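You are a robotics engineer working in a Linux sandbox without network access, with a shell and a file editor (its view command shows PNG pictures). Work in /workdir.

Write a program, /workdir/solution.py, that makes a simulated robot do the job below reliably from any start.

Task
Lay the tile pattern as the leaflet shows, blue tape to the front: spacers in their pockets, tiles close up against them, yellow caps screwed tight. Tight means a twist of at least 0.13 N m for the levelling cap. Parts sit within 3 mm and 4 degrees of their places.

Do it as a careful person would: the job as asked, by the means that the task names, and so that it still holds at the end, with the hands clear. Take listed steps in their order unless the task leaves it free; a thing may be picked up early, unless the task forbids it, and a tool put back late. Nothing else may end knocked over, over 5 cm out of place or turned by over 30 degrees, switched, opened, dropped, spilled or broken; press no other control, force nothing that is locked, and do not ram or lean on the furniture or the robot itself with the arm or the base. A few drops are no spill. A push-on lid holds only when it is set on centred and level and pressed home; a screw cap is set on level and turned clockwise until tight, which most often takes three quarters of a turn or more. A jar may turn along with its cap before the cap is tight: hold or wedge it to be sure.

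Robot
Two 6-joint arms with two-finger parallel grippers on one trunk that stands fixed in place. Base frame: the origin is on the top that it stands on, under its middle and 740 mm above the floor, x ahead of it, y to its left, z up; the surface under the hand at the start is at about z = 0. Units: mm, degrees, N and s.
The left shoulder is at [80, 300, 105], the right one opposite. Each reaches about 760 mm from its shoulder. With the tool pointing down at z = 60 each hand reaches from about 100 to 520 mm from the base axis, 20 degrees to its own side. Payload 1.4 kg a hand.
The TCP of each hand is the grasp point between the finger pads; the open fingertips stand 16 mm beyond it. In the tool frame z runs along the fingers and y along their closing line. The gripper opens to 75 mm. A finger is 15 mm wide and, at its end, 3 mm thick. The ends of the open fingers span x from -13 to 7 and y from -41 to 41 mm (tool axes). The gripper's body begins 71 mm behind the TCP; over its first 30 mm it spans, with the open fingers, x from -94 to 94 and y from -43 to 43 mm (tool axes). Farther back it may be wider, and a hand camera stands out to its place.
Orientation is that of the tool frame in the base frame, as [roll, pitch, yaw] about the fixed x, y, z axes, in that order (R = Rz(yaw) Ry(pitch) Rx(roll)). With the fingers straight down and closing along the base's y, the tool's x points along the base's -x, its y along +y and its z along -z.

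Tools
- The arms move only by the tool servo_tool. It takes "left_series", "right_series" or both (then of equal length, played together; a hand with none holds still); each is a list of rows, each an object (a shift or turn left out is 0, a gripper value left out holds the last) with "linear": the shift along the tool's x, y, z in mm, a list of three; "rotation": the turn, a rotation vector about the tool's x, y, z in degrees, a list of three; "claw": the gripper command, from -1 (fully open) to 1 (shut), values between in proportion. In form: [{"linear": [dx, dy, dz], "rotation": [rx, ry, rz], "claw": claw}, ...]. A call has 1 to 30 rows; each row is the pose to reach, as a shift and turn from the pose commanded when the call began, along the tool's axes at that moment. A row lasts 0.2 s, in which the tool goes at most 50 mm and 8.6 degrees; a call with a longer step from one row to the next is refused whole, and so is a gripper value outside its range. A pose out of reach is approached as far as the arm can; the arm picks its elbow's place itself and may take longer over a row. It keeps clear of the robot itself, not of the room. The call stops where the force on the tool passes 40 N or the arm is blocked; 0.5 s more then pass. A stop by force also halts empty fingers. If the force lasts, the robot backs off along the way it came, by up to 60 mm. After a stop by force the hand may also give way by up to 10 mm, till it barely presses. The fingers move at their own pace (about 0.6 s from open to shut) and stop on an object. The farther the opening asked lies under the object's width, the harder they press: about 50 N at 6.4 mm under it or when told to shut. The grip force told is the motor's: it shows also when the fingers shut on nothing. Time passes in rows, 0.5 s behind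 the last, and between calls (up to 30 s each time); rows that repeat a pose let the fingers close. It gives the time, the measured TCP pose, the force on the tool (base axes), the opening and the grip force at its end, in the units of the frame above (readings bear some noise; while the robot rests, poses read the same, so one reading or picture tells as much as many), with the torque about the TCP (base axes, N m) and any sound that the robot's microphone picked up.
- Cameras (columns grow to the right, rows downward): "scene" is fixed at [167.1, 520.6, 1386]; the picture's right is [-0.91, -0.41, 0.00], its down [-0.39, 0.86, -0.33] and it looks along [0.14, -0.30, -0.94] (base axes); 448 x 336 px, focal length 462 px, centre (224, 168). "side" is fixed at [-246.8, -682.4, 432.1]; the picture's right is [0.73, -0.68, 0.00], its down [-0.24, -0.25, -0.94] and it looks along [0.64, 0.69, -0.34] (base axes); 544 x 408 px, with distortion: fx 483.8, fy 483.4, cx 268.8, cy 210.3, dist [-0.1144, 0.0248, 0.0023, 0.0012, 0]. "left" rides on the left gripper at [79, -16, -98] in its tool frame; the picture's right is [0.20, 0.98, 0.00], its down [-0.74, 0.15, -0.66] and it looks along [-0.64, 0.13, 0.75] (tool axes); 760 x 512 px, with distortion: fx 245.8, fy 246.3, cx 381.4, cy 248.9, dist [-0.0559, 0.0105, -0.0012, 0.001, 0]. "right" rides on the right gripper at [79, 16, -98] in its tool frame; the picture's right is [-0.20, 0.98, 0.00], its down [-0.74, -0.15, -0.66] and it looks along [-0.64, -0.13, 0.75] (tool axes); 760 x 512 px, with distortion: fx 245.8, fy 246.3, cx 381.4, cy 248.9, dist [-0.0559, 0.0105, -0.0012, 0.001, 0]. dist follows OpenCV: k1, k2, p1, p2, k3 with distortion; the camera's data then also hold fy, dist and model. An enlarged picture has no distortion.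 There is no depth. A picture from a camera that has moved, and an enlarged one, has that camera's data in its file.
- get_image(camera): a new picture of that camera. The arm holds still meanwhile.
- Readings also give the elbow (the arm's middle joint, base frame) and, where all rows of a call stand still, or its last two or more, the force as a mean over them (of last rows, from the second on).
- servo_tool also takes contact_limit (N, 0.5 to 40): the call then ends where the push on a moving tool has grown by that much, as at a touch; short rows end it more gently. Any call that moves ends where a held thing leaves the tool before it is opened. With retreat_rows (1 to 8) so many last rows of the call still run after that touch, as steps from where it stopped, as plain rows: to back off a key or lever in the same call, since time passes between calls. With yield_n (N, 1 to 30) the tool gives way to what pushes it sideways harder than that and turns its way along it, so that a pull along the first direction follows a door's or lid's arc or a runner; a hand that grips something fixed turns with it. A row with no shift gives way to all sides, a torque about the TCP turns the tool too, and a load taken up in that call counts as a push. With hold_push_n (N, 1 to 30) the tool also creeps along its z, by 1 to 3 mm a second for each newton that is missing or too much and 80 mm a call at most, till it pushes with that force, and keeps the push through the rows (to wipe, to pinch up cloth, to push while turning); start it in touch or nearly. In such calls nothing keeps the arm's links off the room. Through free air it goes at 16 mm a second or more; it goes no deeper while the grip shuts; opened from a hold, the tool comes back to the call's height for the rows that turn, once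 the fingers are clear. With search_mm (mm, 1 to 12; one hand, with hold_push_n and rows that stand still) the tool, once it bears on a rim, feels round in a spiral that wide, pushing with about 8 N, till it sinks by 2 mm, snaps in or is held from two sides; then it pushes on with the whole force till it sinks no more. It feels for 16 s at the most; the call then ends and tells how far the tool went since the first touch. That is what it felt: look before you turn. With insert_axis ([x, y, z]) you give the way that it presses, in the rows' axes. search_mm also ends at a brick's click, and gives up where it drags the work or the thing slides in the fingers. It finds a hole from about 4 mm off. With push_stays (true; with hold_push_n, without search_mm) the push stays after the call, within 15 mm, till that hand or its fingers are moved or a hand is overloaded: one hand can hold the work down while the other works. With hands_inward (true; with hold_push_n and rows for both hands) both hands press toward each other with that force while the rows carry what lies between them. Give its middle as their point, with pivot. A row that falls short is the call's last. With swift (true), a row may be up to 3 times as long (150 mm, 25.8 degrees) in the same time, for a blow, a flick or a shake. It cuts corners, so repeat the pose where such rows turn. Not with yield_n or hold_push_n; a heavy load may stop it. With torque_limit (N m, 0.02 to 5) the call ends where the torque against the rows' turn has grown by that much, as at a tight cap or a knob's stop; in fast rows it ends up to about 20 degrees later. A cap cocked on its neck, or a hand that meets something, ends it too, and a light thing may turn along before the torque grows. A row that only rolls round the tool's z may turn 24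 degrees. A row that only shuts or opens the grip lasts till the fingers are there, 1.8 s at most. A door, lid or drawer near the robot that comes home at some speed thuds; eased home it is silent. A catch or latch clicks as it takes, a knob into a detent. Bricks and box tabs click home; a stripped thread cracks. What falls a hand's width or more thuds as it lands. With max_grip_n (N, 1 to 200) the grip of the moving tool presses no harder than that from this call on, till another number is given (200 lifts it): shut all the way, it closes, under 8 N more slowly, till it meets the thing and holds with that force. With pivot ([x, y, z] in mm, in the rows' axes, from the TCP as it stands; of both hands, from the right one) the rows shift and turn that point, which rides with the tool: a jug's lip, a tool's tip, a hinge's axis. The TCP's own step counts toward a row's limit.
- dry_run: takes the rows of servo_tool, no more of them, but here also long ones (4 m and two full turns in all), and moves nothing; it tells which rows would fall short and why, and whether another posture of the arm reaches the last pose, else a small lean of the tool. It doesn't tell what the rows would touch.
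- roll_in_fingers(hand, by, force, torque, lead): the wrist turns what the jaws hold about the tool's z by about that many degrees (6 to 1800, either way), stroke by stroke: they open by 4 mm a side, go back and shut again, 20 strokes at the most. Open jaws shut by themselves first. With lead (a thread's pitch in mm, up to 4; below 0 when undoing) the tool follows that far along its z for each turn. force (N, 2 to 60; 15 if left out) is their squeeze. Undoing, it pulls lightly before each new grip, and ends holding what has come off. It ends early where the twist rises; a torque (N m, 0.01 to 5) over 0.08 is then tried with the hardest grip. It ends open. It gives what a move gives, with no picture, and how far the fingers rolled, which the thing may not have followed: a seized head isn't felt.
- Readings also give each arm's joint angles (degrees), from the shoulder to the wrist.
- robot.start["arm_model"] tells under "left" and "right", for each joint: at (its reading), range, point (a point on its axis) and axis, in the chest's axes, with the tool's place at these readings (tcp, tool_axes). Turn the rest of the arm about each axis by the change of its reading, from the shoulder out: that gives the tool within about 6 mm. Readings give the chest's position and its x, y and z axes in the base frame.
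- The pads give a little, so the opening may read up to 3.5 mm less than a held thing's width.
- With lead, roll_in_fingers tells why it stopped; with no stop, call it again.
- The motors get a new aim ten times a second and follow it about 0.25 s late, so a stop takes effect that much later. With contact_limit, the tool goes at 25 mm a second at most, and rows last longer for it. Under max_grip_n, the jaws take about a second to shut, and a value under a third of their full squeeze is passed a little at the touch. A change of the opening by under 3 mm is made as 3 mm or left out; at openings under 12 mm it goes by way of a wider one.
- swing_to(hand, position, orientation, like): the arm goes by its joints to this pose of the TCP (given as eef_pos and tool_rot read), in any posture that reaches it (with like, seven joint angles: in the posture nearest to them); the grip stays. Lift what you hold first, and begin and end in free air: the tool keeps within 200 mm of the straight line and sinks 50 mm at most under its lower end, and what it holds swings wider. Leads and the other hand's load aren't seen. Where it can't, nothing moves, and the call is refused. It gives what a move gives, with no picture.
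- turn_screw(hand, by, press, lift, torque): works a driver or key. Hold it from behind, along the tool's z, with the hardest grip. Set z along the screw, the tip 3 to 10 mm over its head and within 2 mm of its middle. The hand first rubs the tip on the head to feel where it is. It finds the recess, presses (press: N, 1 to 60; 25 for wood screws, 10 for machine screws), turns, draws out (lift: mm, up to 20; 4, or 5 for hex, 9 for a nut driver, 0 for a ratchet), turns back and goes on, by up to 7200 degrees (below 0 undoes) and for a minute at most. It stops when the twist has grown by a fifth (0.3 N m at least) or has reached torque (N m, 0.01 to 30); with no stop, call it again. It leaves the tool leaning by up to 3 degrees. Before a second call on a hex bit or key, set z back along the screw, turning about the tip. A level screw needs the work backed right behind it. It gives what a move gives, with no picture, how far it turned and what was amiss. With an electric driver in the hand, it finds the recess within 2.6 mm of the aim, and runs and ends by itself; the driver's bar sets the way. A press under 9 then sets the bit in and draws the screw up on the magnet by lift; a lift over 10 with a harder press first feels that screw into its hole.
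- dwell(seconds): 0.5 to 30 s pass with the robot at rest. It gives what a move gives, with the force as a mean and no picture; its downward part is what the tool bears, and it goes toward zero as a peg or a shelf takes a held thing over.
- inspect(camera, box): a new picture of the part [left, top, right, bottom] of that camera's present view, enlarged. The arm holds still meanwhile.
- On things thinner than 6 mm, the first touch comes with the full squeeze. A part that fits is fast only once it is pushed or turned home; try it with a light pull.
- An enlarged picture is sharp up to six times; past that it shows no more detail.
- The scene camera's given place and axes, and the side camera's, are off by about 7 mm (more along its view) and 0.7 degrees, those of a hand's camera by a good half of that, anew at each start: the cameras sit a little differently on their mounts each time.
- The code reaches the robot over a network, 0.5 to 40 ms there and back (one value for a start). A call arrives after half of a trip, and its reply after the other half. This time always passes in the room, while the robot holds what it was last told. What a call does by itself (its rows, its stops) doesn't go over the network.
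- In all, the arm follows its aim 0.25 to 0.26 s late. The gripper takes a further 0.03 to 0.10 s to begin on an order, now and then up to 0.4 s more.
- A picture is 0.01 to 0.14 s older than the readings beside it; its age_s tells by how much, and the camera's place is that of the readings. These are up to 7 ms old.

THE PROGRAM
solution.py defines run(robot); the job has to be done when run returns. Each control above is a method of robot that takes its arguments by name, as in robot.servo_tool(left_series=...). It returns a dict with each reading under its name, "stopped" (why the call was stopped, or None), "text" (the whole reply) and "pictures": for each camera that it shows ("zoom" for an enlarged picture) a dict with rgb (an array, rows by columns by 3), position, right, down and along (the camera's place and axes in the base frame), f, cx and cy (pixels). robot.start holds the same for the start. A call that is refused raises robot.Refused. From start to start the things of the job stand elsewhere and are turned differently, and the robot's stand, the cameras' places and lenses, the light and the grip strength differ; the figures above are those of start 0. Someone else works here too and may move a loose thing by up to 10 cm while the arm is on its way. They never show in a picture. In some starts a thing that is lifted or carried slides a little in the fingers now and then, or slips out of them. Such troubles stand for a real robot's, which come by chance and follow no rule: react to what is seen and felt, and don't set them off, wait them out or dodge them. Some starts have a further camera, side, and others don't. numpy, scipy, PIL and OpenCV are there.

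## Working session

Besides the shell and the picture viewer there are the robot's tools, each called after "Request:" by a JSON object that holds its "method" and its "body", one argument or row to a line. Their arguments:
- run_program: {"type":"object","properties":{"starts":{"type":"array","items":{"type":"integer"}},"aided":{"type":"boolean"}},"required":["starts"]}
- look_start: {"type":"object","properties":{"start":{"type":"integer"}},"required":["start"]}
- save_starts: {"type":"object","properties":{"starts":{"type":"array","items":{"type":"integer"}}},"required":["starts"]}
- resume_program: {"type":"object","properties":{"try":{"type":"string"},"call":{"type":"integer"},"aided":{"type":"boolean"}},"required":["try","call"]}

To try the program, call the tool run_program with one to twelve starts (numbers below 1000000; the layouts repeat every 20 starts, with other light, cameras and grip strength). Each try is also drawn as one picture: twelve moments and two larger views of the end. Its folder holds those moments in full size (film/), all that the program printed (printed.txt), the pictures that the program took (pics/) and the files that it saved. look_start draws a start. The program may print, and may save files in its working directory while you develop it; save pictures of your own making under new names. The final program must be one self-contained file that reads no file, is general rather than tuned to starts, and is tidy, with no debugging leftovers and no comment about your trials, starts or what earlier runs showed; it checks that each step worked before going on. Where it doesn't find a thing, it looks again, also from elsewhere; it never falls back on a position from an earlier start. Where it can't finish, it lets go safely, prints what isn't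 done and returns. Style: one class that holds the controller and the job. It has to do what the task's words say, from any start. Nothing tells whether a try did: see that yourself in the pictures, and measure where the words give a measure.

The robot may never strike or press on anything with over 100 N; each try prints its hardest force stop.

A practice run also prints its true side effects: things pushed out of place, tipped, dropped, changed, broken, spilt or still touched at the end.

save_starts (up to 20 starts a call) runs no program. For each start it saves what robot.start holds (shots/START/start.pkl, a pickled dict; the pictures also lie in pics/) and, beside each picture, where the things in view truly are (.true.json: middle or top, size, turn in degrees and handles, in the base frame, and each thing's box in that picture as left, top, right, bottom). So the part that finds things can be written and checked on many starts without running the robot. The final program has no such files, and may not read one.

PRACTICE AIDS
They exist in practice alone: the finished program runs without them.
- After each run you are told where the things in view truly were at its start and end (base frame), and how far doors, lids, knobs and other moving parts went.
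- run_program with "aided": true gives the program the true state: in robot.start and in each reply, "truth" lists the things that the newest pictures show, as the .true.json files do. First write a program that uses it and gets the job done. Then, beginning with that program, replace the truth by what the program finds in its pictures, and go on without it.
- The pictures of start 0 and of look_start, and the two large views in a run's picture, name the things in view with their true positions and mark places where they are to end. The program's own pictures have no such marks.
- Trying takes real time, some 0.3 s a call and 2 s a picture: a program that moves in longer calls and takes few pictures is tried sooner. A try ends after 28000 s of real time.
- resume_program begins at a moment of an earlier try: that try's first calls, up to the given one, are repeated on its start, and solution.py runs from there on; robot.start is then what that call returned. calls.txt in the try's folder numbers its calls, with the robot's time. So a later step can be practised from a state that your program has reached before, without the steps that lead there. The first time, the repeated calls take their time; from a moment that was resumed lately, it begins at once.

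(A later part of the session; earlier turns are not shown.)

```bash
cd /workdir && cat src/d_kin.py src/e_motion.py
```

```text
# Kinematics. An arm's model holds its joints' offsets, gains and sag, and the offsets of its foot and its hand.

def make_arm(start, hand):
    given, chest = start["arm_model"][hand], np.array(start["chest position"], float)
    axes = np.array(given["axis"], float)[JOINTS]
    tool = np.eye(4)
    tool[:3, :3] = Rotation.from_matrix(np.array(given["tool_axes"]).T).as_matrix()
    tool[:3, 3] = given["tcp"] + chest
    arm = Record(name=hand, axes=axes / norm(axes, axis=1)[:, None], points=np.array(given["point"])[JOINTS] + chest,
                 zero=np.array(given["at"])[JOINTS], limits=np.array(given["range"])[JOINTS], tool=tool,
                 model=np.zeros(len(MODEL_SPREAD)), sightings=[], held=None, taken_at=None, sag=np.zeros(6), drive=np.zeros(6),
                 play=np.zeros(6), fingers_found=False, command=tool_reading(start, hand))
    arm.foot = arm.points[0]
    arm.motors = arm.goal = motor_angles(arm, start)
    arm.camera = inv(arm.command) @ camera_pose(start["pictures"][hand])
    arm.lens = make_view(start["pictures"][hand], np.eye(4))
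    return arm


def tool_reading(reply, hand):
    pose = np.eye(4)
    pose[:3, :3] = Rotation.from_euler("xyz", reply[hand + "_tool_rot"], degrees=True).as_matrix()
    pose[:3, 3] = reply[hand + "_eef_pos"]
    return pose


def motor_angles(arm, reply):
    """The joint angles, made finer by the reading of the tool's pose."""
    angles = np.array(reply[arm.name + "_joint angles"], float)[JOINTS]
    finer = solve(arm, tool_reading(reply, arm.name)[None], angles, chain)[0][0]
    return np.clip(finer, angles - 0.05, angles + 0.05)


def chain(arm, angles):
    """Tool poses as the motors tell them for rows of joint angles, and their Jacobians."""
    count = len(angles)
    turns = Rotation.from_rotvec(((angles - arm.zero)[..., None] * arm.axes).reshape(-1, 3), degrees=True)
    steps = np.tile(np.eye(4), (count, 6, 1, 1))
    steps[..., :3, :3] = turns.as_matrix().reshape(count, 6, 3, 3)
    steps[..., :3, 3] = arm.points - np.einsum("njab,jb->nja", steps[..., :3, :3], arm.points)
    for joint in range(1, 6):
        steps[:, joint] = steps[:, joint - 1] @ steps[:, joint]
    poses = steps[:, 5] @ arm.tool
    axes = np.einsum("njab,jb->nja", steps[..., :3, :3], arm.axes)
    points = np.einsum("njab,jb->nja", steps[..., :3, :3], arm.points) + steps[..., :3, 3]
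    speeds = np.radians(np.cross(axes, poses[:, None, :3, 3] - points))
    return poses, np.concatenate([speeds, axes], 2).transpose(0, 2, 1)


def true_chain(arm, angles, model=None):
    """The same for the hand as it truly stands."""
    model = arm.model if model is None else model
    bent = angles + model[:6] + model[6:12] * np.radians(angles - MID_POSTURE)
    bent[:, 1:4] += model[12:15] * chain(arm, angles)[1][:, 2, 1:4] / 5
    poses, jacobians = chain(arm, bent)
    foot = frame(*arm.foot)
    return foot @ twist(model[15:21]) @ inv(foot) @ poses @ twist(model[21:27]), jacobians


def solve(arm, targets, near=None, forward=true_chain):
    """Joint angles for these tool poses, and how many degrees they keep from the joints' limits."""
    if near is None:
        toward = bearing(targets[:, :3, 3] - 44 * targets[:, :3, 0] - 150 * targets[:, :3, 2] - arm.foot)
        heading = bearing(targets[:, :3, 1]) - 90
        near = np.tile(MID_POSTURE, (len(targets), 1)).astype(float)
        near[:, 0] = toward * arm.axes[0, 2]
        near[:, 5] = wrap(heading - toward) * np.sign(arm.axes[5, 2])
    angles = np.array(np.broadcast_to(near, (len(targets), 6)))
    for _ in range(12):
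        poses, jacobians = forward(arm, angles)
        turn = Rotation.from_matrix(targets[:, :3, :3] @ poses[:, :3, :3].transpose(0, 2, 1)).as_rotvec(degrees=True)
        error = np.c_[targets[:, :3, 3] - poses[:, :3, 3], turn]
        if np.abs(error).max() < 0.01:
            break
        back = jacobians.transpose(0, 2, 1)
        step = np.linalg.solve(back @ jacobians + 1e-3 * np.eye(6), back @ error[..., None])[..., 0]
        angles += step * np.minimum(1, 25 / (np.abs(step).max(1, keepdims=True) + 1e-9))
    room = np.minimum(angles - arm.limits[:, 0], arm.limits[:, 1] - angles).min(1)
    return angles, np.where(np.abs(error).max(1) < 0.2, room, -90)


def solve_leaning(arm, targets, near=None):
    """As solve, but a pose too far for the elbow is drawn in, and one too high for the wrist leans out about the tips."""
    targets = targets.copy()
    for _ in range(16):
        angles, room = solve(arm, targets, near)
        inward = arm.foot[:2] - targets[:, :2, 3]
        far = ((angles[:, 2] < 16) | (room == -90)) & (norm(inward, axis=1) > 380)
        if far.any():
            targets[far, :2, 3] += 0.012 * inward[far]
            continue
        excess = angles[:, 3] - (arm.limits[3, 1] - 1.5)
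        if excess.max() < 0.3:
            break
        toward = np.radians(angles[:, 0] * arm.axes[0, 2])
        axes = np.c_[np.sin(toward), -np.cos(toward), 0 * toward] * np.clip(0.55 * excess, 0, 15)[:, None]
        tips = targets[:, :3, 3] + FINGERTIP * targets[:, :3, 2]
        targets[:, :3, :3] = Rotation.from_rotvec(axes, degrees=True).as_matrix() @ targets[:, :3, :3]
        targets[:, :3, 3] = tips - FINGERTIP * targets[:, :3, 2]
        near = angles
    return angles, room


def clearance(arm, angles):
    """How far the gripper and its camera keep from the arm's own shoulder."""
    tools = chain(arm, angles)[0]
    cameras = (tools @ arm.camera)[:, :3, 3]
    for_camera = norm(cameras[:, :2] - arm.foot[:2], axis=1) - np.clip(163 - 0.6 * cameras[:, 2], 40, 95)
    for_gripper = norm(tools[:, :2, 3] - arm.foot[:2], axis=1) - np.minimum(142, 92 + 0.75 * np.abs(angles[:, 5]))
    return np.minimum(for_camera, for_gripper)


def strain(arm, hands):
    """How near these poses are to the arm's limits: 0 well within them, infinite beyond."""
    angles, room = solve(arm, hands)
    spare, bend = clearance(arm, angles), angles[:, 2] - 25
    cost = 2 * np.maximum(8 - room, 0) + np.maximum(15 - spare, 0) + np.maximum(15 - bend, 0)
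    return np.where((room > 1.5) & (spare > 0) & (bend > 0), cost, np.inf)


def is_calibrated(arm):
    return arm.fingers_found and len(arm.sightings) >= 4


def calibrate(arms, board):
    """Fits the arms' models and the level board's pose to the board as the hands saw it; gives that pose."""
    arms = [arm for arm in arms if arm.sightings]
    count = len(MODEL_SPREAD)

    def misfits(values):
        back, parts = inv(frame(*values[:4])), []
        for arm, model in zip(arms, values[4:].reshape(-1, count)):
            hands = true_chain(arm, np.array([s.angles for s in arm.sightings]), model)[0]
            errors = untwist(back @ hands @ arm.camera @ np.array([s.board for s in arm.sightings]))
            errors = errors / np.array([s.doubt for s in arm.sightings])
            parts.append(errors / (1 + np.square(errors).sum(1, keepdims=True) / 30) ** 0.25)
        anchor = (values[:4] - begin[:4]) / [30, 30, 30, 5]
        return np.r_[np.concatenate(parts).ravel(), (values[4:].reshape(-1, count) / MODEL_SPREAD).ravel(), anchor]

    begin = np.r_[board[:3, 3], yaw_of(board), np.concatenate([arm.model for arm in arms])]
    values = least_squares(misfits, begin, x_scale="jac", max_nfev=25).x
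    for arm, model in zip(arms, values[4:].reshape(-1, count)):
        arm.model = model
    return frame(*values[:4])


def leaflet_steps():
    """The leaflet's steps as lists of slots. A slot's part is set down at its place from the height of rise, and ends at home."""
    def slot(kind, sort, home, rise, outward=0, upward=0):
        return Record(kind=kind, sort=sort, home=home, place=frame(0, outward, upward) @ home, rise=rise, part=None, done=False)

    steps = [[slot("spacer", "spacer", frame(u, v, -POCKET_DEPTH), 7) for u, v in POCKETS]]
    for row, colours in PATTERN.items():
        v = ROW_AT[row]
        steps.append([slot("tile", colour, frame(u, v), 13 if v else 39, 5 * np.sign(v)) for u, colour in zip(COLUMN_AT, colours)])
    return steps + [[slot("cap", "cap", frame(u, v, HEIGHT["tile"]), 21, upward=CAP_SEAT) for u, v in POCKETS]]


class TileSetter:
    """Drives the two arms and does the job. A step that fails its check raises RuntimeError and is tried again."""

    def __init__(self, robot):
        self.robot = robot
        self.reply = robot.start
        self.arms = {hand: make_arm(robot.start, hand) for hand in HANDS}
        self.active = None
        self.level = 2 * BOARD_THICKNESS
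        self.board = None
        self.parts = []
        self.hints = []
        self.letdowns = []
        self.stock_known = False
        self.failed_routes = []
        self.steps = leaflet_steps()

    # Moving

    def hand(self, arm):
        """Where the hand truly is."""
        return true_chain(arm, (arm.motors - arm.play)[None])[0][0]

    def opening(self, arm):
        return self.reply[arm.name + "_gripper_width"]

    def take_reading(self, arm, reply):
        self.reply = reply
        arm.motors = motor_angles(arm, reply)

    def resume(self, arm):
        """After a stop, the servo holds the pose that it has reached."""
        arm.command, arm.goal = tool_reading(self.reply, arm.name), arm.motors - arm.play

    def send(self, arm, commands, opening=None, **options):
        """Has the servo follow these commanded poses."""
        poses, last, pace = [], arm.command, 3 if options.get("swift") else 1
        for command in commands:
            step = untwist(inv(last) @ command)
            poses += list(between(last, command, int(max(norm(step[:3]) / 46, norm(step[3:]) / 8) / pace) + 1))
            last = command
        for first in range(0, len(poses), 30):
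            batch = np.array(poses[first:first + 30])
            rows = [{"linear": step[:3].tolist(), "rotation": step[3:].tolist()} for step in untwist(inv(arm.command) @ batch)]
            if opening is not None:
                rows[0]["claw"] = float(np.clip(1 - 2 * opening / FULL_OPENING, -1, 1))
            self.take_reading(arm, self.robot.servo_tool(**{arm.name + "_series": rows}, **options))
            arm.command = batch[-1]
            short = "out of reach" in self.reply["text"] and norm(untwist(inv(arm.command) @ tool_reading(self.reply, arm.name))) > 6
            if self.reply["stopped"] or short:
                self.resume(arm)
                raise RuntimeError(self.reply["stopped"] or "the arm fell short")

    def follow(self, arm, path, **options):
        """Takes the joints through these angles, commanding ahead of them by their sag, friction and backlash."""
        commands = []
        for angles in path:
            moves = np.abs(angles - arm.goal) > 0.03
            arm.drive = np.where(moves, np.sign(angles - arm.goal), arm.drive)
            arm.goal = np.where(moves, angles, arm.goal)
            commands.append(arm.goal + arm.sag + arm.drive * (FRICTION + BACKLASH))
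        arm.play = arm.drive * BACKLASH
        self.send(arm, chain(arm, np.clip(commands, arm.limits[:, 0] + 0.1, arm.limits[:, 1] - 0.1))[0], **options)

    def trim(self, arm, gain=1.0):
        """Learns from where the joints came to rest in free air."""
        lag = arm.goal + arm.play - arm.motors
        if np.abs(lag).max() < 2.5:
            arm.sag = np.clip(arm.sag + gain * lag, -2, 2)
        else:
            arm.command = chain(arm, (arm.motors + arm.sag + arm.drive * FRICTION)[None])[0][0]
            arm.goal = arm.motors - arm.play

    def joints_for(self, arm, poses, near=None, slack=1):
        angles, room = solve_leaning(arm, np.array(poses), near)
        if room.min() < -slack:
            raise RuntimeError("a pose is out of reach")
        return np.clip(angles, arm.limits[:, 0] + 0.4, arm.limits[:, 1] - 0.4)

    def move(self, arm, *targets, step=10, **options):
        """Straight moves from pose to pose."""
        poses = [true_chain(arm, arm.goal[None])[0][0]]
        for target in targets:
            change = untwist(inv(poses[-1]) @ target)
            poses += list(between(poses[-1], target, int(max(norm(change[:3]) / step, norm(change[3:]) / 6)) + 1))
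        self.follow(arm, self.joints_for(arm, poses[1:], arm.goal, 4), **options)

    def miss(self, arm, target):
        """The fingertips' shift and turn from where they would be at the target."""
        return untwist(frame(z=-FINGERTIP) @ inv(target) @ self.hand(arm) @ frame(z=FINGERTIP))

    def aim(self, arm, target, within, **options):
        """Comes down on the target till the fingertips are that near; the joints take the same way each time."""
        if strain(arm, target[None])[0] == np.inf and solve(arm, target[None], arm.goal)[1][0] < 0.3:
            raise RuntimeError("a pose is out of reach")
        height = max(self.hand(arm)[2, 3] - target[2, 3], 6)
        for _ in range(4):
            path = self.joints_for(arm, [frame(z=z) @ target for z in np.r_[np.arange(height, 7, -12), 6, 6, 6, 3, 0]], arm.goal, 12)
            path[:-3] += SWERVE
            self.follow(arm, path, **options)
            miss = self.miss(arm, target)
            if norm(miss[:3]) < within and norm(miss[3:]) < 0.7 * within:
                return
            if norm(miss[:3]) > 12:
                raise RuntimeError("the hand is held up")
            self.trim(arm, 0.5)
            height = 6

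    def travel(self, arm, target, **options):
        """Up, across above everything, and down to the target."""
        if self.active not in (None, arm):
            self.park(self.active)
        self.active = arm
        here = self.hand(arm)
        hanging = max(FINGERTIP, norm(arm.held.in_hand[:3, 3])) + 8 if arm.held else FINGERTIP
        level = self.level + HEIGHT["spacer"] + 14 + hanging
        tops = np.array([frame(z=max(level - pose[2, 3], 0)) @ pose for pose in (here, target)])
        rise = self.joints_for(arm, between(here, tops[0], int((tops[0, 2, 3] - here[2, 3]) / 14) + 1), arm.motors, 20)
        fall = self.joints_for(arm, [tops[1], *between(tops[1], target, int((tops[1, 2, 3] - target[2, 3]) / 14) + 1)], None, 12)
        change = fall[0] - rise[-1]
        count = int(max(norm(tops[1, :3, 3] - tops[0, :3, 3]) / 34, np.abs(change).max() / 7)) + 2
        share = np.linspace(0, 1, count + 1)[1:-1]
        share -= 0.07 * np.sin(2 * np.pi * share)
        swing = rise[-1] + share[:, None] * change
        poses = true_chain(arm, swing)[0]
        outward = poses[:, :2, 3] - arm.foot[:2]
        radii = norm(outward, axis=1)
        bulge = (1 - np.cos(np.radians(change[0] / 2))) * 4 * share * (1 - share) * radii
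        poses[:, :2, 3] += np.maximum(-bulge, 10 - clearance(arm, swing))[:, None] * outward / radii[:, None]
        poses[:, 2, 3] = tops[0, 2, 3] + share * (tops[1, 2, 3] - tops[0, 2, 3])
        across, room = solve_leaning(arm, poses, swing)
        self.follow(arm, np.r_[rise, np.where(room[:, None] > -1, across, swing), fall], **options)
        self.trim(arm, 0.4)

    def park(self, arm):
        """Takes the arm out of the other one's way."""
        self.active = arm
        self.travel(arm, frame(*arm.foot[:2], 150, 25 * SIDE[arm.name]) @ frame(x=250) @ DOWN)
        self.active = None

    def set_fingers(self, arm, opening, **options):
        self.send(arm, [arm.command], opening, **options)
```

```bash
cd /workdir && cat src/f_look.py src/g_plan.py
```

```text
    # Looking

    def look(self, arm, points=None):
        """A picture from the hand: the whole of it, or the part that shows these points, enlarged."""
        camera = self.hand(arm) @ arm.camera
        if points is None:
            picture = self.robot.get_image(camera=arm.name)["pictures"][arm.name]
        else:
            pixels, size = project(arm.lens, apply(inv(camera), points)), arm.lens.size
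            extent = size * np.clip((np.ptp(pixels, axis=0) / size).max(), 1 / 5, 0.9)
            corner = np.clip((pixels.min(0) + pixels.max(0) - extent) / 2, 0, size - extent)
            box = np.r_[corner, corner + extent].round().tolist()
            picture = self.robot.inspect(camera=arm.name, box=box)["pictures"]["zoom"]
        return make_view(picture, camera, posed(gripper_solids(self.opening(arm)), inv(arm.camera)))

    def look_closely(self, arm, kind, *poses, margin=8):
        cloud = SHAPES[kind].cloud
        box = grid(*zip(cloud.min(0) - [margin, margin, 0], cloud.max(0) + [margin, margin, 0]))
        return self.look(arm, np.concatenate([apply(pose, box) for pose in poses]))

    def outlook(self, arm, spot, turn=0):
        """A pose from which the camera sees this spot clear of the fingers, or None."""
        point, choices = np.r_[spot, self.level], grid(span(100, 20), np.arange(0, 26, 5))
        toward = bearing(point - arm.foot)
        poses = yawed(toward + choices[:, 0]) @ pitched(-choices[:, 1]) @ DOWN
        poses[:, :3, 3] = point - poses[:, :3, :3] @ (arm.camera[:3, 3] + 230 * np.array([-0.33, 0, 0.944]))
        cost = strain(arm, poses) + choices[:, 1] + 0.12 * np.abs(choices[:, 0] - turn)
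        cost[poses[:, 2, 3] < self.level + 70] = np.inf
        return poses[cost.argmin()] if cost.min() < np.inf else None

    # Calibrating

    def find_board(self):
        """Finds the board in the scene camera's picture, or else with the hands' cameras."""
        def views():
            picture = self.robot.get_image(camera="scene")["pictures"]["scene"]
            yield make_view(picture, camera_pose(picture))
            for spot, arm in itertools.product(grid([300, 400], [0, 120, -120]), self.arms.values()):
                pose = self.outlook(arm, spot)
                if pose is not None:
                    self.travel(arm, pose)
                    yield self.look(arm)

        for view in views():
            fit = board_by_its_tape(view, self.level)
            if fit and fit.quality > 0.35:
                self.board = levelled(fit.pose)
                return
        raise RuntimeError("the board is not to be seen")

    def find_fingers(self, arm):
        """Learns how the camera sits on the hand from a picture of the open fingers."""
        hand = self.hand(arm)
        view = self.look(arm, apply(hand, grid([-12, 16], [-52, 52], [0, 24])))
        view.solids = []
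        offsets = grid(span(12, 1.2), span(11, 1.2), span(14, 1.2), [0], [0], [0])
        fingers = [(finger_shape(self.opening(arm)), np.eye(4))]
        fit = locate([view], fingers, hand, offsets, 1.2, [8, 8, 8, 0.03, 0.03, 0.03], finest=0.4)
        if fit and fit.quality > 0.42:
            arm.camera, arm.fingers_found = inv(twist(fit.offset)) @ arm.camera, True

    def calibrate_arm(self, arm):
        """Looks at the board from various postures and fits the arm's model to what it saw."""
        for number, (turn, lean, roll, height, back) in enumerate(POSTURES):
            toward = bearing(self.board[:3, 3] - arm.foot)
            above = frame(*self.board[:3, 3] + [0, 0, height], toward)
            poses = np.array([above @ frame(x=-nearer, yaw=-turn * SIDE[arm.name]) @ twist([-back, 0, 0, roll, -lean - more, 0]) @ DOWN
                              for more in (0, 8, 16) for nearer in range(0, 220, 10)])
            usable = strain(arm, poses) < np.inf
            if not usable.any():
                continue
            self.travel(arm, poses[usable.argmax()], opening=FULL_OPENING)
            if number > 1 and not arm.fingers_found:
                self.find_fingers(arm)
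            view = self.look(arm)
            if len(arm.sightings) < 3:
                offsets = grid(span(60, 7), span(60, 7), span(12, 12), span(4, 4), span(4, 4), span(9, 3))
                fit = locate([view], alone("board"), self.board, offsets, 7, [40, 40, 20, 5, 5, 6], tries=6, finest=1.5)
            else:
                offsets = grid(span(18, 4), span(18, 4), span(8, 8), span(2, 2), span(2, 2), span(3, 1.5))
                fit = locate([view], alone("board"), self.board, offsets, 4, [15, 15, 10, 2, 2, 3], finest=1.5)
            if fit and fit.quality > 0.4:
                doubt = np.hypot(fit.doubt, [0.4, 0.4, 0.4, 0.08, 0.08, 0.08])
                arm.sightings.append(Record(angles=arm.motors - arm.play, board=inv(view.pose) @ fit.pose, doubt=doubt))
                self.board = calibrate(self.arms.values(), self.board)
                self.level = self.board[2, 3]
        if not is_calibrated(arm):
            raise RuntimeError(f"the {arm.name} arm can't be calibrated")

    # Finding the parts

    def survey(self, spot, turn=0):
        """Notes the parts that can be seen about this spot."""
        arm = self.arms["left" if spot[1] > 0 else "right"]
        pose = self.outlook(arm, spot, turn)
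        if pose is None:
            return
        self.travel(arm, pose, opening=FULL_OPENING)
        view, noted = self.look(arm), []
        if any(hint.sure and norm(spot - hint.pose[:2, 3]) < 220 for hint in self.hints):
            self.note_strays(arm, view, spot)
        for found in parts_in(view, self.level - BOARD_THICKNESS):
            near = [part for part in self.parts if same_spot(part, found)]
            known = min(near, key=lambda part: norm(part.pose[:2, 3] - found.pose[:2, 3]), default=None)
            if known is None and not found.sure:
                self.hints.append(found)
            elif known is None:
                self.parts.append(found)
                noted.append(found)
            elif found.sure and not known.slot and not known.stray and not any(known is part for part in noted):
                add_hues(known, found.hues)
                if found.clarity > 0.9 * known.clarity:
                    known.pose, known.clarity = found.pose, found.clarity
                noted.append(known)

    def note_strays(self, arm, view, spot):
        """Takes enlarged looks at what may be a lost part; that may have fallen over, or lie on something."""
        for part in self.parts:
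            if part.stray and not part.slot and norm(part.pose[:2, 3] - spot) < 40:
                add_hues(part, glaze_hues(view, part.pose))
        over_board = (np.abs(apply(inv(self.board), np.r_[spot, 0]))[:2] < [168, 115]).all()
        looks = []
        for kind, guess in likely_places(view, self.level if over_board else self.level - BOARD_THICKNESS, spot, 105):
            if kind in self.missing_kinds() and looks.count(kind) < 4 and not any(lies_at(part, kind, guess) for part in self.parts):
                looks.append(kind)
                zoom = self.look_closely(arm, kind, guess, margin=25)
                pose = locate_fallen(zoom, kind, guess)
                if pose is not None and not any(lies_at(part, kind, pose) for part in self.parts):
                    self.parts.append(seen_part(zoom, kind, pose, True, 0, stray=True))

    def is_doubtful(self, part):
        """Whether a loose part was seen at this very spot twice before, and could not be had."""
        return not part.slot and sum(norm(part.pose[:2, 3] - spot) < 8 for spot in self.letdowns) > 1

    def count(self, sort):
        return sum(sort_of(part) == sort and not self.is_doubtful(part) for part in self.parts)

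    def missing(self):
        return [sort for sort, count in STOCK.items() if self.count(sort) < count]

    def missing_kinds(self):
        return {sort if sort in GRIP else "tile" for sort in self.missing()}

    def forget(self, *parts):
        """These parts are not where they were; the search for them begins there."""
        for part in parts:
            self.parts = [other for other in self.parts if other is not part]
            part.clarity = len(self.letdowns) + 1
            self.hints.append(part)
            self.letdowns.append(part.pose[:2, 3])
        self.stock_known = False

    def review_colours(self):
        """Glare makes a glaze look pale, so pale tiles get a look from both sides while there are too many of them."""
        for turn, part in itertools.product((70, -70), self.parts):
            if sort_of(part) == "cream" and not part.slot and turn not in part.sides and self.count("cream") > STOCK["cream"]:
                part.sides.append(turn)
                self.survey(part.pose[:2, 3], turn)

    def search(self, turn):
        """Looks till no part is missing: from three sides where there are hints of one, then from one side everywhere."""
        kinds = self.missing_kinds()
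        hints = [hint for hint in self.hints if hint.kind in kinds]
        hints = [hint for hint in hints if hint.sure] or [hint for hint in hints if not any(same_spot(hint, part) for part in self.parts)]
        spots = np.array([hint.pose[:2, 3] for hint in hints]).reshape(-1, 2)
        first = list(spots[peaks(spots, np.array([hint.clarity for hint in hints]), 60, 4)])
        kin = [part.pose[:2, 3] for part in self.parts if part.kind in kinds and not self.on_board(part)]
        middle = first[0] if first else np.mean(kin, 0) if kin else self.board[:2, 3]
        everywhere = sorted(grid([240, 370, 500], self.board[1, 3] + span(420, 140)), key=lambda spot: norm(spot - middle))
        for side, spot in [*itertools.product((0, 65, -65), first), *itertools.product([0], everywhere)]:
            self.review_colours()
            if self.missing():
                self.survey(spot, turn + side)

    def take_stock(self, step):
        """Searches once for whatever is missing, and again from other sides for what this step needs."""
        def lacking():
            return {slot.sort for slot in step if not slot.part} - {sort_of(part) for part in self.parts if not part.slot}

        for turn in (0, 70, -70, 35, -35):
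            if lacking() or not self.stock_known:
                self.search(turn)
                self.stock_known = True
        if lacking():
            raise LookupError(f"a {step[0].kind} is nowhere to be seen")
        if not self.missing():
            self.hints = []

    # Seeing things close by

    def on_board(self, part):
        return part.in_hand is None and (np.abs(inv(self.board) @ part.pose[:, 3])[:2] < [168, 115]).all()

    def blockers(self, *ignored):
        """The solids of all parts but these."""
        others = [part for part in self.parts if not any(part is one for one in ignored)]
        return [planes for part in others for planes in posed(SHAPES[part.kind].solids, part.pose)]

    def sight_board(self, views, ignored=None):
        """Finds the board anew, with what lies on it, as seen from where the hand is now."""
        riders = [part for part in self.parts if self.on_board(part)]
        shown = [part for part in riders if part is not ignored]
        pieces = alone("board") + [(SHAPES[part.kind], inv(self.board) @ part.pose) for part in shown]
        best = Record(quality=0.25, pose=None)
        for reach, grain, lift, tilt in ((6, 2, 4, 1), (24, 4, 12, 2), (110, 6, 8, 2)):
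            if best.quality < (0.5 if reach < 100 else 0.38):
                offsets = grid(span(reach, grain), span(reach, grain), span(lift, max(grain, 3)), [0], [0], span(reach / 5, grain / 2))
                spread = [reach, reach, lift, tilt, tilt, reach / 4]
                fit = locate(views, pieces, self.board, offsets, grain, spread, self.blockers(*shown), tries=2 * tilt, finest=0.7)
                best = fit if fit and fit.quality > best.quality + 0.04 else best
        if best.pose is None:
            raise RuntimeError("the board is not where it was")
        for part in riders:
            part.pose = best.pose @ inv(self.board) @ part.pose
        self.board = best.pose

    def sight_part(self, views, part, reach, tilt=1.0, level=None):
        """Finds a part that lies within reach of where it is thought to be, or flat at this level over the board."""
        kind, grain = part.kind, max(1.5, reach / 7)
        guess, lift = (part.pose, 4) if level is None else (self.board @ levelled(inv(self.board) @ part.pose, level), 0.3)
        turn = {"tile": 0.7 * reach, "spacer": 1.5 * reach, "cap": 0.01}[kind]
        tilts = span(2 * tilt, 5)
        offsets = grid(span(reach, grain), span(reach, grain), span(lift * reach / 8, 2 * grain), tilts, tilts, span(turn, 2 * grain))
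        spread = np.array([reach, reach, lift, tilt, tilt, turn])
        blockers = self.blockers(part) + posed(SHAPES["board"].solids, self.board) * (level is not None)
        fit = locate(views, alone(kind), guess, offsets, grain, spread, blockers, tries=3)
        if not fit or fit.quality < (0.4 if norm(fit.offset[:2]) < 8 else 0.55):
            return False
        part.pose = polish(views, alone(kind), fit, guess, spread, blockers).pose
        return True

    def sight_held(self, arm, views):
        """Finds how the held part sits in the fingers."""
        part, hand = arm.held, self.hand(arm)
        pinch = frame(z=GRIP[part.kind].tips + 4, yaw=bearing(inv(part.in_hand)[:3, 1]) - 90)
        spin = {"tile": 1, "spacer": 10, "cap": 0.01}[part.kind]
        pieces, guess, spread = [(SHAPES[part.kind], inv(pinch))], hand @ part.in_hand @ pinch, np.array([5, 2, 5, 1.5, 8, spin])
        offsets = grid(span(9, 1.5), span(3, 1.5), np.arange(-9, 4, 1.5), [0], span(15, 3.75), span(spin, 5))
        blockers = self.blockers(part) + posed(SHAPES["board"].solids, self.board)
        searches = ((offsets[offsets[:, 4] == 0], 1), (offsets, 1.5))
        fit = best_of(locate(views, pieces, guess, starts, grain, spread, blockers, tries=3) for starts, grain in searches)
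        if not fit or fit.quality < 0.3:
            raise RuntimeError(f"the {part.kind} is not seen in the fingers")
        part.pose = polish(views, pieces, fit, guess, spread, blockers).pose @ inv(pinch)
        part.in_hand = inv(hand) @ part.pose
        self.confirm_colour(views[0], part)

    def confirm_colour(self, view, part):
        sort = sort_of(part)
        add_hues(part, glaze_hues(view, part.pose))
        if sort_of(part) != sort:
            raise RuntimeError("the tile has another colour")

    # Planning

    def efforts(self, arm, part, pose, rise, opening, *ignored, grips=None):
        """What each grip on a part at this pose costs the arm, by heading and lean; infinite where it can't be had."""
        grips = grips_on(part.kind) if grips is None else grips
        hands = pose @ grips.reshape(-1, 4, 4)
        if norm(pose[:2, 3] - arm.foot[:2]) > 640:
            return np.full(grips.shape[:-2], np.inf)
        cost = np.maximum(strain(arm, hands), strain(arm, frame(z=rise + 6) @ hands))
        others = [other for other in self.parts if not any(other is one for one in (part, *ignored))]
        rails = SHAPES["board"].cloud[SHAPES["board"].cloud[:, 2] > 5]
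        points = np.concatenate([apply(self.board, rails)] + [apply(other.pose, SHAPES[other.kind].cloud) for other in others])
        tips = grips @ [0, 0, FINGERTIP, 1]
        local = apply(inv(pose), points)
        points = points[(norm(local, axis=1) < 170) & (local[:, 2] > tips[..., 2].min() + 1.5)]
        cost += np.where(in_the_way(hands, opening, points, 1), np.inf, 10.0 * in_the_way(hands, opening, points, 7))
        return cost.reshape(grips.shape[:-2]) + 0.5 * tilt_of(grips @ DOWN) + 0.6 * norm(tips[..., :2], axis=-1)

    def reluctance(self, arm, kind, headings):
        """What speaks against each heading of a grip by this arm, after those that have just failed."""
        tried = [route.heading for route in self.failed_routes if route.arm is arm and route.kind == kind]
        return 2 * (arm is not self.active) + 4 * len(tried) + 8 * np.array([[tried.count(heading)] for heading in range(headings)])

    def route(self, part, start, place, rise):
        """The cheapest way for one arm to carry a part from a pose to a place on the board."""
        grip, best = GRIP[part.kind], Record(cost=np.inf)
        grips = grips_on(part.kind, span(32, 8) if part.stray and part.kind == "tile" else [0])
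        for opening, arm in itertools.product((grip.wide, grip.loose), self.arms.values()):
            taking = self.efforts(arm, part, start, 0, opening, grips=grips) + 30 * (opening < grip.wide)
            taking += self.reluctance(arm, part.kind, len(taking))
            if taking.min() >= best.cost:
                continue
            setting = self.efforts(arm, part, self.board @ place, rise, grip.loose, *self.neighbours(part, place), grips=grips)
            costs = np.array([taking + np.roll(setting, -turn * len(setting) // grip.alike, 0) for turn in range(grip.alike)])
            turn, heading, lean = np.unravel_index(costs.argmin(), costs.shape)
            if costs.min() < best.cost:
                best = Record(cost=costs.min(), arm=arm, kind=part.kind, heading=heading, grip=grips[heading, lean],
                              opening=opening, rise=rise, place=place @ frame(yaw=turn * 360 / grip.alike))
        return best

    def neighbours(self, part, place):
        """What a part at this place is meant to lie close to: the laid tiles, or the spacer under a cap."""
        if part.kind == "tile":
            return [other for other in self.parts if other.kind == "tile" and other.slot]
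        middle = (self.board @ place)[:2, 3]
        return [other for other in self.parts if part.kind == "cap" and other.kind == "spacer" and norm(other.pose[:2, 3] - middle) < 5]

    def resting_places(self, part):
        """Free places on the board, or for a cap on a tile, where a part may wait; those between the arms come first."""
        others = [other for other in self.parts if other is not part and self.on_board(other)]
        if part.kind == "cap":
            places = [levelled(inv(self.board) @ other.pose, HEIGHT["tile"]) for other in others if other.kind == "tile" and other.slot]
            others = [other for other in others if other.kind != "tile"]
        elif part.kind == "spacer":
            places = [frame(u, v) for u, v in grid(span(110, 55), span(80, 80)) if abs(u) != 55 or v]
        else:
            places = [frame(u, v, 0, yaw) for u, v, yaw in grid(span(90, 45), [-80, 80], span(20, 20))]
            places += [frame(u, v, 0, yaw) for u, v, yaw in grid([-108, 108], [-55, 0, 55], [60, 90, 120])]
        points = np.concatenate([np.full((1, 3), 1000.0)] + [apply(inv(self.board) @ other.pose, SHAPES[other.kind].cloud) for other in others])
        size = SHAPES[part.kind].cloud.max(0)[:2]
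        places = [place for place in places if (np.abs(apply(inv(place), points))[:, :2] > size + [6, 9]).any(1).all()
                  and (np.abs(apply(place, rectangle(*size, 0)))[:, :2] < [152, 125]).all()]
        return sorted(places, key=lambda place: max(norm((self.board @ place)[:2, 3] - arm.foot[:2]) for arm in self.arms.values()))

    def relay(self, part, slot):
        """The first half of the cheapest way to a slot by a resting place."""
        best, total, count = None, np.inf, 0
        for place in self.resting_places(part):
            first = self.route(part, part.pose, place, 13)
            cost = first.cost + (self.route(part, self.board @ place, slot.place, slot.rise).cost if first.cost < np.inf else 0)
            if cost < total:
                best, total = first, cost
            count += cost < np.inf
            if count == 8:
                break
        return best

    def righting(self, part):
        """The cheapest way to grip a fallen part and to let it go over a resting place, upright enough to land on its foot."""
        grip, leans, best = GRIP[part.kind], np.arange(0, 49, 8), Record(cost=np.inf)
        waist = frame(*apply(part.pose, [0, 0, WAIST[part.kind].height]), bearing(part.pose[:3, 2]))
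        turns = yawed(np.arange(0, 360, 15))[:, None, None]
        grips, drops = grips_across(part.kind, leans[:5]), turns @ grips_across(part.kind, -leans)
        tilt_left = np.abs(tilt_of(part.pose) - leans[:5, None] - leans)
        for opening, arm in itertools.product((grip.wide, grip.loose), self.arms.values()):
            taking = self.efforts(arm, part, waist, 0, opening, grips=grips) + 30 * (opening < grip.wide)
            taking += self.reluctance(arm, part.kind, len(taking))
            for place in self.resting_places(part)[:6] if taking.min() < best.cost else []:
                spot = self.board @ place @ frame(z=38)
                setting = self.efforts(arm, part, spot, 0, grip.loose, grips=drops) + 8 * (spot @ turns)[..., 0, 0]
                costs = taking[..., None] + setting[:, :, None] + 2 * tilt_left
                turn, heading, lean, tip = np.unravel_index(costs.argmin(), costs.shape)
                if costs.min() < best.cost:
                    best = Record(cost=costs.min(), arm=arm, kind=part.kind, heading=heading, opening=opening,
                                  grip=inv(part.pose) @ waist @ grips[heading, lean], release=spot @ drops[turn, heading, tip])
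        return best

    def next_move(self, step):
        """Shares the loose parts out among the open slots; gives a part, its slot in this step and the way to go."""
        slots = [slot for slots in self.steps for slot in slots if slot.part is None and slot.kind == step[0].kind]
        parts = [part for part in self.parts if part.kind == step[0].kind and not part.slot and not has_fallen(part)]
        urgent = [part.stray or self.on_board(part) for part in parts]
        routes = [[self.route(part, part.pose, slot.place, slot.rise) if sort_of(part) == slot.sort else None for part in parts]
                  for slot in slots]
        costs = np.array([[min(route.cost, 100) if route else 1e4 for route in row] for row in routes]).reshape(len(slots), len(parts))
        costs += [150 * self.is_doubtful(part) for part in parts]
        costs -= 200 * np.outer([any(slot is one for one in step) for slot in slots], urgent)
        shares = set(zip(*linear_sum_assignment(costs)))
        moves = [((i, j) not in shares, route.cost < np.inf, not urgent[j], slots[i].place[0, 3] == 0, route.cost, i, j)
                 for i, row in enumerate(routes) for j, route in enumerate(row) if route and any(slots[i] is slot for slot in step)]
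        for *_, cost, i, j in sorted(moves):
            route = routes[i][j] if cost < np.inf else self.relay(parts[j], slots[i])
            if route:
                return parts[j], slots[i] if cost < np.inf else None, route
        wanted = {slot.sort for slot in step if not slot.part}
        self.forget(*[part for part in self.parts if sort_of(part) in wanted and not part.slot])
        raise RuntimeError(f"no {step[0].kind} can be brought to its place")

    def stroke_for(self, slot):
        """The arm that turns a slot's cap best, its grip at the start of a stroke and how far the stroke goes."""
        best = Record(cost=np.inf)
        for arm in self.arms.values():
            costs = self.efforts(arm, slot.part, self.board @ slot.home, 30, GRIP["cap"].loose, *self.neighbours(slot.part, slot.home))
            for count in range(4, 15):
                worst = np.max([np.roll(costs, back, 0) for back in range(count)], 0) - 6 * count + 8 * (arm is not self.active)
                if worst.min() < best.cost:
                    grip = grips_on("cap")[np.unravel_index(worst.argmin(), worst.shape)]
                    best = Record(cost=worst.min(), arm=arm, grip=frame(z=2) @ grip, sweep=15 * (count - 1))
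        if best.cost == np.inf:
            raise RuntimeError("the cap can't be turned")
        return best
```

```bash
cd /workdir && cat dev/build.sh && cat dev/e7.py && ls dev && wc -l dev/harness.py 2>/dev/null; grep -n "setback" -r dev/*.py | head
```

```text
cd /workdir; cat src/[a-y]_*.py dev/harness.py "$@" > solution.py; python3 -m py_compile solution.py
def run(robot):
    j=start_dev(robot,Dev)
    try: j.work(); j.say('end')
    except Exception: print(traceback.format_exc()[-900:])
    finally: save_log()
an2.py
build.sh
drop.sh
e1.py
e10.py
e11.py
e12.py
e13.py
e14.py
e2.py
e3.py
e4.py
e5.py
e6.py
e7.py
e8.py
e9.py
ed.py
harness.py
hb.py
hb2.py
kfit.py
kfit2.py
lf.py
lf2.py
lf3.py
lf4.py
lf5.py
lf6.py
lf6.sh
lib.py
mkset.py
mock.py
mont.py
n.sh
plan.py
resume.sh
rk.py
rk2.py
sh1.py
show.py
snd.py
sp1.py
sp2.py
sp3.py
sp4.py
sp5.py
sp6.py
sp7.py
stat.py
sv.py
sv2.py
sv3.py
sv4.py
sv5.py
t.py
v1.py
vlib.py
xlib.py
110 dev/harness.py
dev/e12.py:18:                except RuntimeError as e: j.setback(e); j.recover()
dev/e12.py:20:            except RuntimeError as e: j.setback(e)
dev/e14.py:20:    def setback(s, e):
dev/harness.py:98:    def setback(s, e): s.say('SETBACK', str(e)[:90]); s.note_('SETBACK', e)
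```

```bash
cd /workdir; df -h /workdir | tail -1; du -sh runs
```

```text
/dev/vda        252G  2.6G   79G   4% /
1000M	runs
```

```bash
cd /workdir && cat dev/harness.py && cat dev/e14.py
```

```text
# ---- development harness (not part of the final program)
import pickle, time, traceback
np.set_printoptions(precision=2, suppress=True, linewidth=200)
LOG = []; PICS = []
class Spy:
    def __init__(s, robot): s._r = robot; s.start = robot.start; s.Refused = robot.Refused; s.n = 0; s.last = None; s.drop = None; s.limit = 1e9
    def __getattr__(s, name):
        f = getattr(s._r, name)
        def call(**k):
            if name == 'servo_tool' and s.drop:
                rows = k.get('left_series') or k['right_series']; rows[-3]['claw'] = s.drop; rows[-1]['claw'] = 1; s.drop = None
            if s.n > getattr(s, 'limit', 1e9): raise SystemError('enough calls')
            r = f(**k); s.n += 1; s.last = r
            if name in ('get_image', 'inspect'): s.pic = (s.n, 'zoom' if name == 'inspect' else k['camera']); PICS.append(s.pic)
            else:
                LOG.append(dict(kind='call', n=s.n, name=name, k=k, r={a: b for a, b in r.items() if a not in ('pictures', 'truth')}))
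                if r['stopped'] and 'torque' not in r['stopped']: print('   STOP', s.n, r['stopped'])
            return r
        return call
JOB = None
_make_view, _locate, _refine = make_view, locate, refine
def make_view(picture, pose, solids=()):
    v = _make_view(picture, pose, solids); v.tag = getattr(JOB.robot, 'pic', None) if JOB else None; return v
def locate(views, pieces, guess, offsets, grain, spread, blockers=(), **k):
    t = time.process_time(); f = _locate(views, pieces, guess, offsets, grain, spread, blockers, **k)
    names = [next((n for n, s in SHAPES.items() if s is p[0]), 'other') for p in pieces]
    LOG.append(dict(kind='fit', tags=[v.tag for v in views], pieces=list(zip(names, [p[1] for p in pieces])), guess=guess, fit=f and dict(vars(f)), grain=grain, spread=spread,
                    cpu=time.process_time() - t, by=traceback.extract_stack(limit=3)[-2].name, blockers=[b.astype(np.float32) for b in blockers]))
    return f
_fallen = locate_fallen
def locate_fallen(view, kind, guess):
    t = time.process_time(); p = _fallen(view, kind, guess); LOG.append(dict(kind='cand', tag=view.tag, what=kind, pose=guess, got=p, cpu=time.process_time() - t)); return p
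def armstate(a): return {k: (v.copy() if isinstance(v, np.ndarray) else v) for k, v in vars(a).items() if k in ('name', 'model', 'sag', 'drive', 'play', 'command', 'motors', 'camera')}
import copy, base64
def f1(v): return ' '.join('%.1f' % x for x in np.ravel(v))
def snapshot(j):
    d = {k: v for k, v in vars(j).items() if k not in ('robot', 'reply')}
    for a in j.arms.values(): a.lens.image = None; a.lens.maps = {}
    return pickle.dumps(d)
SNAPS = {}
class Dev(TileSetter):
    def snap(s): SNAPS[s.robot.n] = snapshot(s)
    def look(s, arm, *a, **k):
        v = super().look(arm, *a, **k)
        LOG.append(dict(kind='view', tag=v.tag, pose=v.pose, arm=armstate(arm), opening=s.opening(arm), board=s.board, note=getattr(s, 'note', ''), held=arm.held and dict(kind=arm.held.kind, in_hand=arm.held.in_hand)))
        return v
    def follow(s, arm, path, **k):
        before = armstate(arm); drop = getattr(s, 'drop', None)
        if drop and arm.held and len(path) > 8:
            s.drop = None; n = min(drop if drop >= 1 else max(int(drop * len(path)), 4), 26); s.robot.drop = 1 - 2 * min(s.opening(arm) + 16, 75) / 75
            d, s.robot.drop = s.robot.drop, None
            if n > 11: super().follow(arm, path[:n - 8], **k)
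            s.robot.drop = d; super().follow(arm, path[n - 8 if n > 11 else 0:n + 2], **k); s.set_fingers(arm, 0); s.note_('DROP', arm.held.kind, 'row', n, 'of', len(path), f1(s.hand(arm)[:3, 3]))
            raise RuntimeError('the held thing left the tool (test)')
        try: super().follow(arm, path, **k)
        finally: LOG.append(dict(kind='follow', n=s.robot.n, before=before, after=armstate(arm), goal=np.array(path[-1]), k=k, rows=len(path), by=traceback.extract_stack(limit=3)[-3].name))
    def say(s, *a): print('[%d %.0fs]' % (s.robot.n, s.reply['t']), *a)
    def note_(s, *a): LOG.append(dict(kind='note', n=s.robot.n, t=s.reply['t'], text=' '.join(str(x) for x in a)))
    def aim(s, arm, target, within, **k):
        n = s.robot.n; super().aim(arm, target, within, **k); s.note_('  aim x%d' % (s.robot.n - n), f1(s.miss(arm, target)))
    def lower(s, arm, place, *a):
        n = s.robot.n
        try: super().lower(arm, place, *a)
        finally: s.note_('  lower', a, 'calls', s.robot.n - n, f1(untwist(inv(s.board @ place) @ s.hand(arm) @ arm.held.in_hand)), 'F', f1(s.reply[arm.name + '_ft_force']))
    def take(s, part, route):
        arm = route.arm; before = part.pose; super().take(part, route); s.note_('  took; seen off', f1(untwist(inv(before) @ part.pose)), 'width %.1f' % s.opening(arm))
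    def sight_both(s, arm, place):
        p = arm.held; a, b = p.in_hand, s.board; r = super().sight_both(arm, place); q = [e['fit']['quality'] for e in LOG if e['kind'] == 'fit' and e['fit']][-2:]
        s.note_('  sight q %.2f %.2f' % tuple(q), 'inhand', f1(untwist(inv(a) @ p.in_hand)), '| board', f1(untwist(inv(b) @ s.board)), '| off', f1(untwist(inv(s.board @ place) @ p.pose)), '| F', f1(s.reply[arm.name + '_ft_force'])); return r
    def check(s, arm, part, level):
        super().check(arm, part, level); q = [e['fit']['quality'] for e in LOG if e['kind'] == 'fit' and e['fit']][-2:]
        s.note_('  check q %.2f %.2f' % tuple(q), f1(untwist(inv(s.board) @ part.pose)))
    def bring(s, part, slot, route):
        s.note_('bring', sort_of(part), f1(part.pose[:2, 3]), route.arm.name, 'cost %.0f' % route.cost, 'lean %.0f' % tilt_of(route.grip @ DOWN), 'to', f1(route.place[:3, 3]), '' if slot else 'RELAY')
        super().bring(part, slot, route)
    def finish(s, slot):
        if slot.kind == 'cap' or slot.kind == 'tile' and slot.home[1, 3]: s.snap()
        super().finish(slot); s.note_('  done', *[f1(x) for x in s.offset(slot.part, slot.home)])
    def stroke_for(s, slot):
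        r = super().stroke_for(slot); s.note_('  stroke', r.arm.name, 'sweep', r.sweep, 'lean %.0f cost %.0f' % (tilt_of(r.grip @ DOWN), r.cost)); return r
    def spin(s, stroke, axis):
        a = stroke.arm; m = s.miss(a, axis @ stroke.grip); r = super().spin(stroke, axis)
        s.note_('  spin at', f1((inv(s.board) @ axis)[:3, 3] - [0, 0, 9]), 'miss', f1(m[:3]), '-> %.0f' % r[0], r[1], 'T %.2f w %.1f' % (s.reply[a.name + '_ft_torque'][2], s.opening(a))); return r
    def tighten(s, stroke, axis, drag):
        n = len(LOG); r = super().tighten(stroke, axis, drag)
        s.note_('  tighten at', f1((inv(s.board) @ axis)[:3, 3] - [0, 0, 9]), 'drag %.2f turned %.0f' % (drag, r), ' '.join('%.2f' % e['r'][stroke.arm.name + '_ft_torque'][2] for e in LOG[n:] if e['kind'] == 'call')); return r
    def next_move(s, step): s.snap(); return super().next_move(step)
    def survey(s, spot, turn=0):
        super().survey(spot, turn); s.note_('survey', f1(spot), turn, len(s.parts), 'missing', s.missing())
    def stand_up(s, part, route):
        s.snap(); s.say('stand up', part.kind, f1(part.pose[:3, 3]), 'tilt %.0f dir %.0f' % (tilt_of(part.pose), bearing(part.pose[:3, 2])), route.arm.name, 'h', route.heading, 'cost %.0f lean %.0f, %.0f left %.0f' % (route.cost, tilt_of(part.pose @ route.grip @ DOWN), tilt_of(route.release @ DOWN), tilt_of(route.release @ inv(route.grip))), 'at', f1(route.release[:3, 3]))
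        super().stand_up(part, route)
    def note_strays(s, arm, view, spot):
        n, c = len(s.parts), s.robot.n; super().note_strays(arm, view, spot); LOG.append(dict(kind='truth', tag=view.tag, truth=s.robot.last.get('truth')))
        if len(s.parts) > n: s.say('strays after %d zooms' % (s.robot.n - c), *['| %s %s yaw %.0f tilt %.0f' % (sort_of(p), f1(p.pose[:3, 3]), yaw_of(p.pose), tilt_of(p.pose)) for p in s.parts[n:]])
    def setback(s, e): s.say('SETBACK', str(e)[:90]); s.note_('SETBACK', e)
def start_dev(robot, cls, snap=None, n=0):
    global JOB
    if snap:
        JOB = cls.__new__(cls); vars(JOB).update(pickle.loads(base64.b64decode(snap))); JOB.robot = Spy(robot); JOB.robot.n = n; JOB.reply = robot.start
    else: JOB = cls(Spy(robot))
    for p in JOB.parts + JOB.hints: p.stray = getattr(p, 'stray', False); p.sides = getattr(p, 'sides', [])
    JOB.letdowns = getattr(JOB, 'letdowns', [])
    JOB.robot.pic = (0, 'scene'); return JOB
def save_log():
    pickle.dump(dict(log=LOG, pics=PICS, start={k: v for k, v in JOB.robot.start.items() if k != 'pictures'}, board=JOB.board, snaps=SNAPS,
                     arms={h: {k: v for k, v in vars(a).items() if k != 'lens'} for h, a in JOB.arms.items()}, parts=JOB.parts), open('log.pkl', 'wb'))
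    open('notes.txt', 'w').write(''.join('[%d %.0fs] %s\n' % (e['n'], e['t'], e['text']) for e in LOG if e['kind'] == 'note'))
class D2(Dev):
    def take(s, part, route):
        super().take(part, route)
        if not hasattr(route, 'release') and not s.just and s.rng.random() < dict(tile=.35, cap=.7, spacer=.7)[part.kind]:
            s.drop = s.rng.uniform(.3, .92); s.just = True
    def finish(s, slot):
        s.just = False; slot.done = True
    def recover(s):
        held = [a.held for a in s.arms.values() if a.held]; super().recover(); s.drop = None
        if held: s.say('  lost/put', sort_of(held[0]), f1(held[0].pose[:3, 3]), 'on board', f1((inv(s.board) @ held[0].pose)[:2, 3])); s.snap()
    def survey(s, spot, turn=0):
        s.run_of = getattr(s, 'run_of', 0) + 1
        if s.letdowns and s.run_of > 9:
            s.say('NOT FOUND', s.missing()); s.run_of = 0
            for sort in s.missing(): STOCK[sort] = s.count(sort)
            return
        super().survey(spot, turn)
    def next_move(s, step): s.run_of = 0; return super().next_move(step)
    def stand_up(s, part, route): s.run_of = 0; return super().stand_up(part, route)
    def setback(s, e):
        if 'test' not in str(e): s.say('SETBACK', str(e)[:90])
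        s.note_('SETBACK', e)
def run(robot):
    aided = 'truth' in robot.start
    j=start_dev(robot,D2 if aided else Dev); j.just=False; j.rng=np.random.default_rng(int(abs(robot.start['left_eef_pos'][0]*1000+robot.start['right_eef_pos'][2]*77)))
    try:
        if not aided: return j.work()
        j.persist(j.prepare)
        for step,budget in zip(j.steps,(260,170,170,170,260)):
            j.robot.limit=j.robot.n+budget
            try: j.do_step(step)
            except (RuntimeError,LookupError,SystemError) as e:
                j.robot.limit=1e9; j.say('STEP FAILED',step[0].kind,e); j.recover(); j.failed_routes=[]
        j.robot.limit=1e9; j.withdraw(); j.say('end')
    except Exception: print(traceback.format_exc()[-900:])
    finally: save_log()
```

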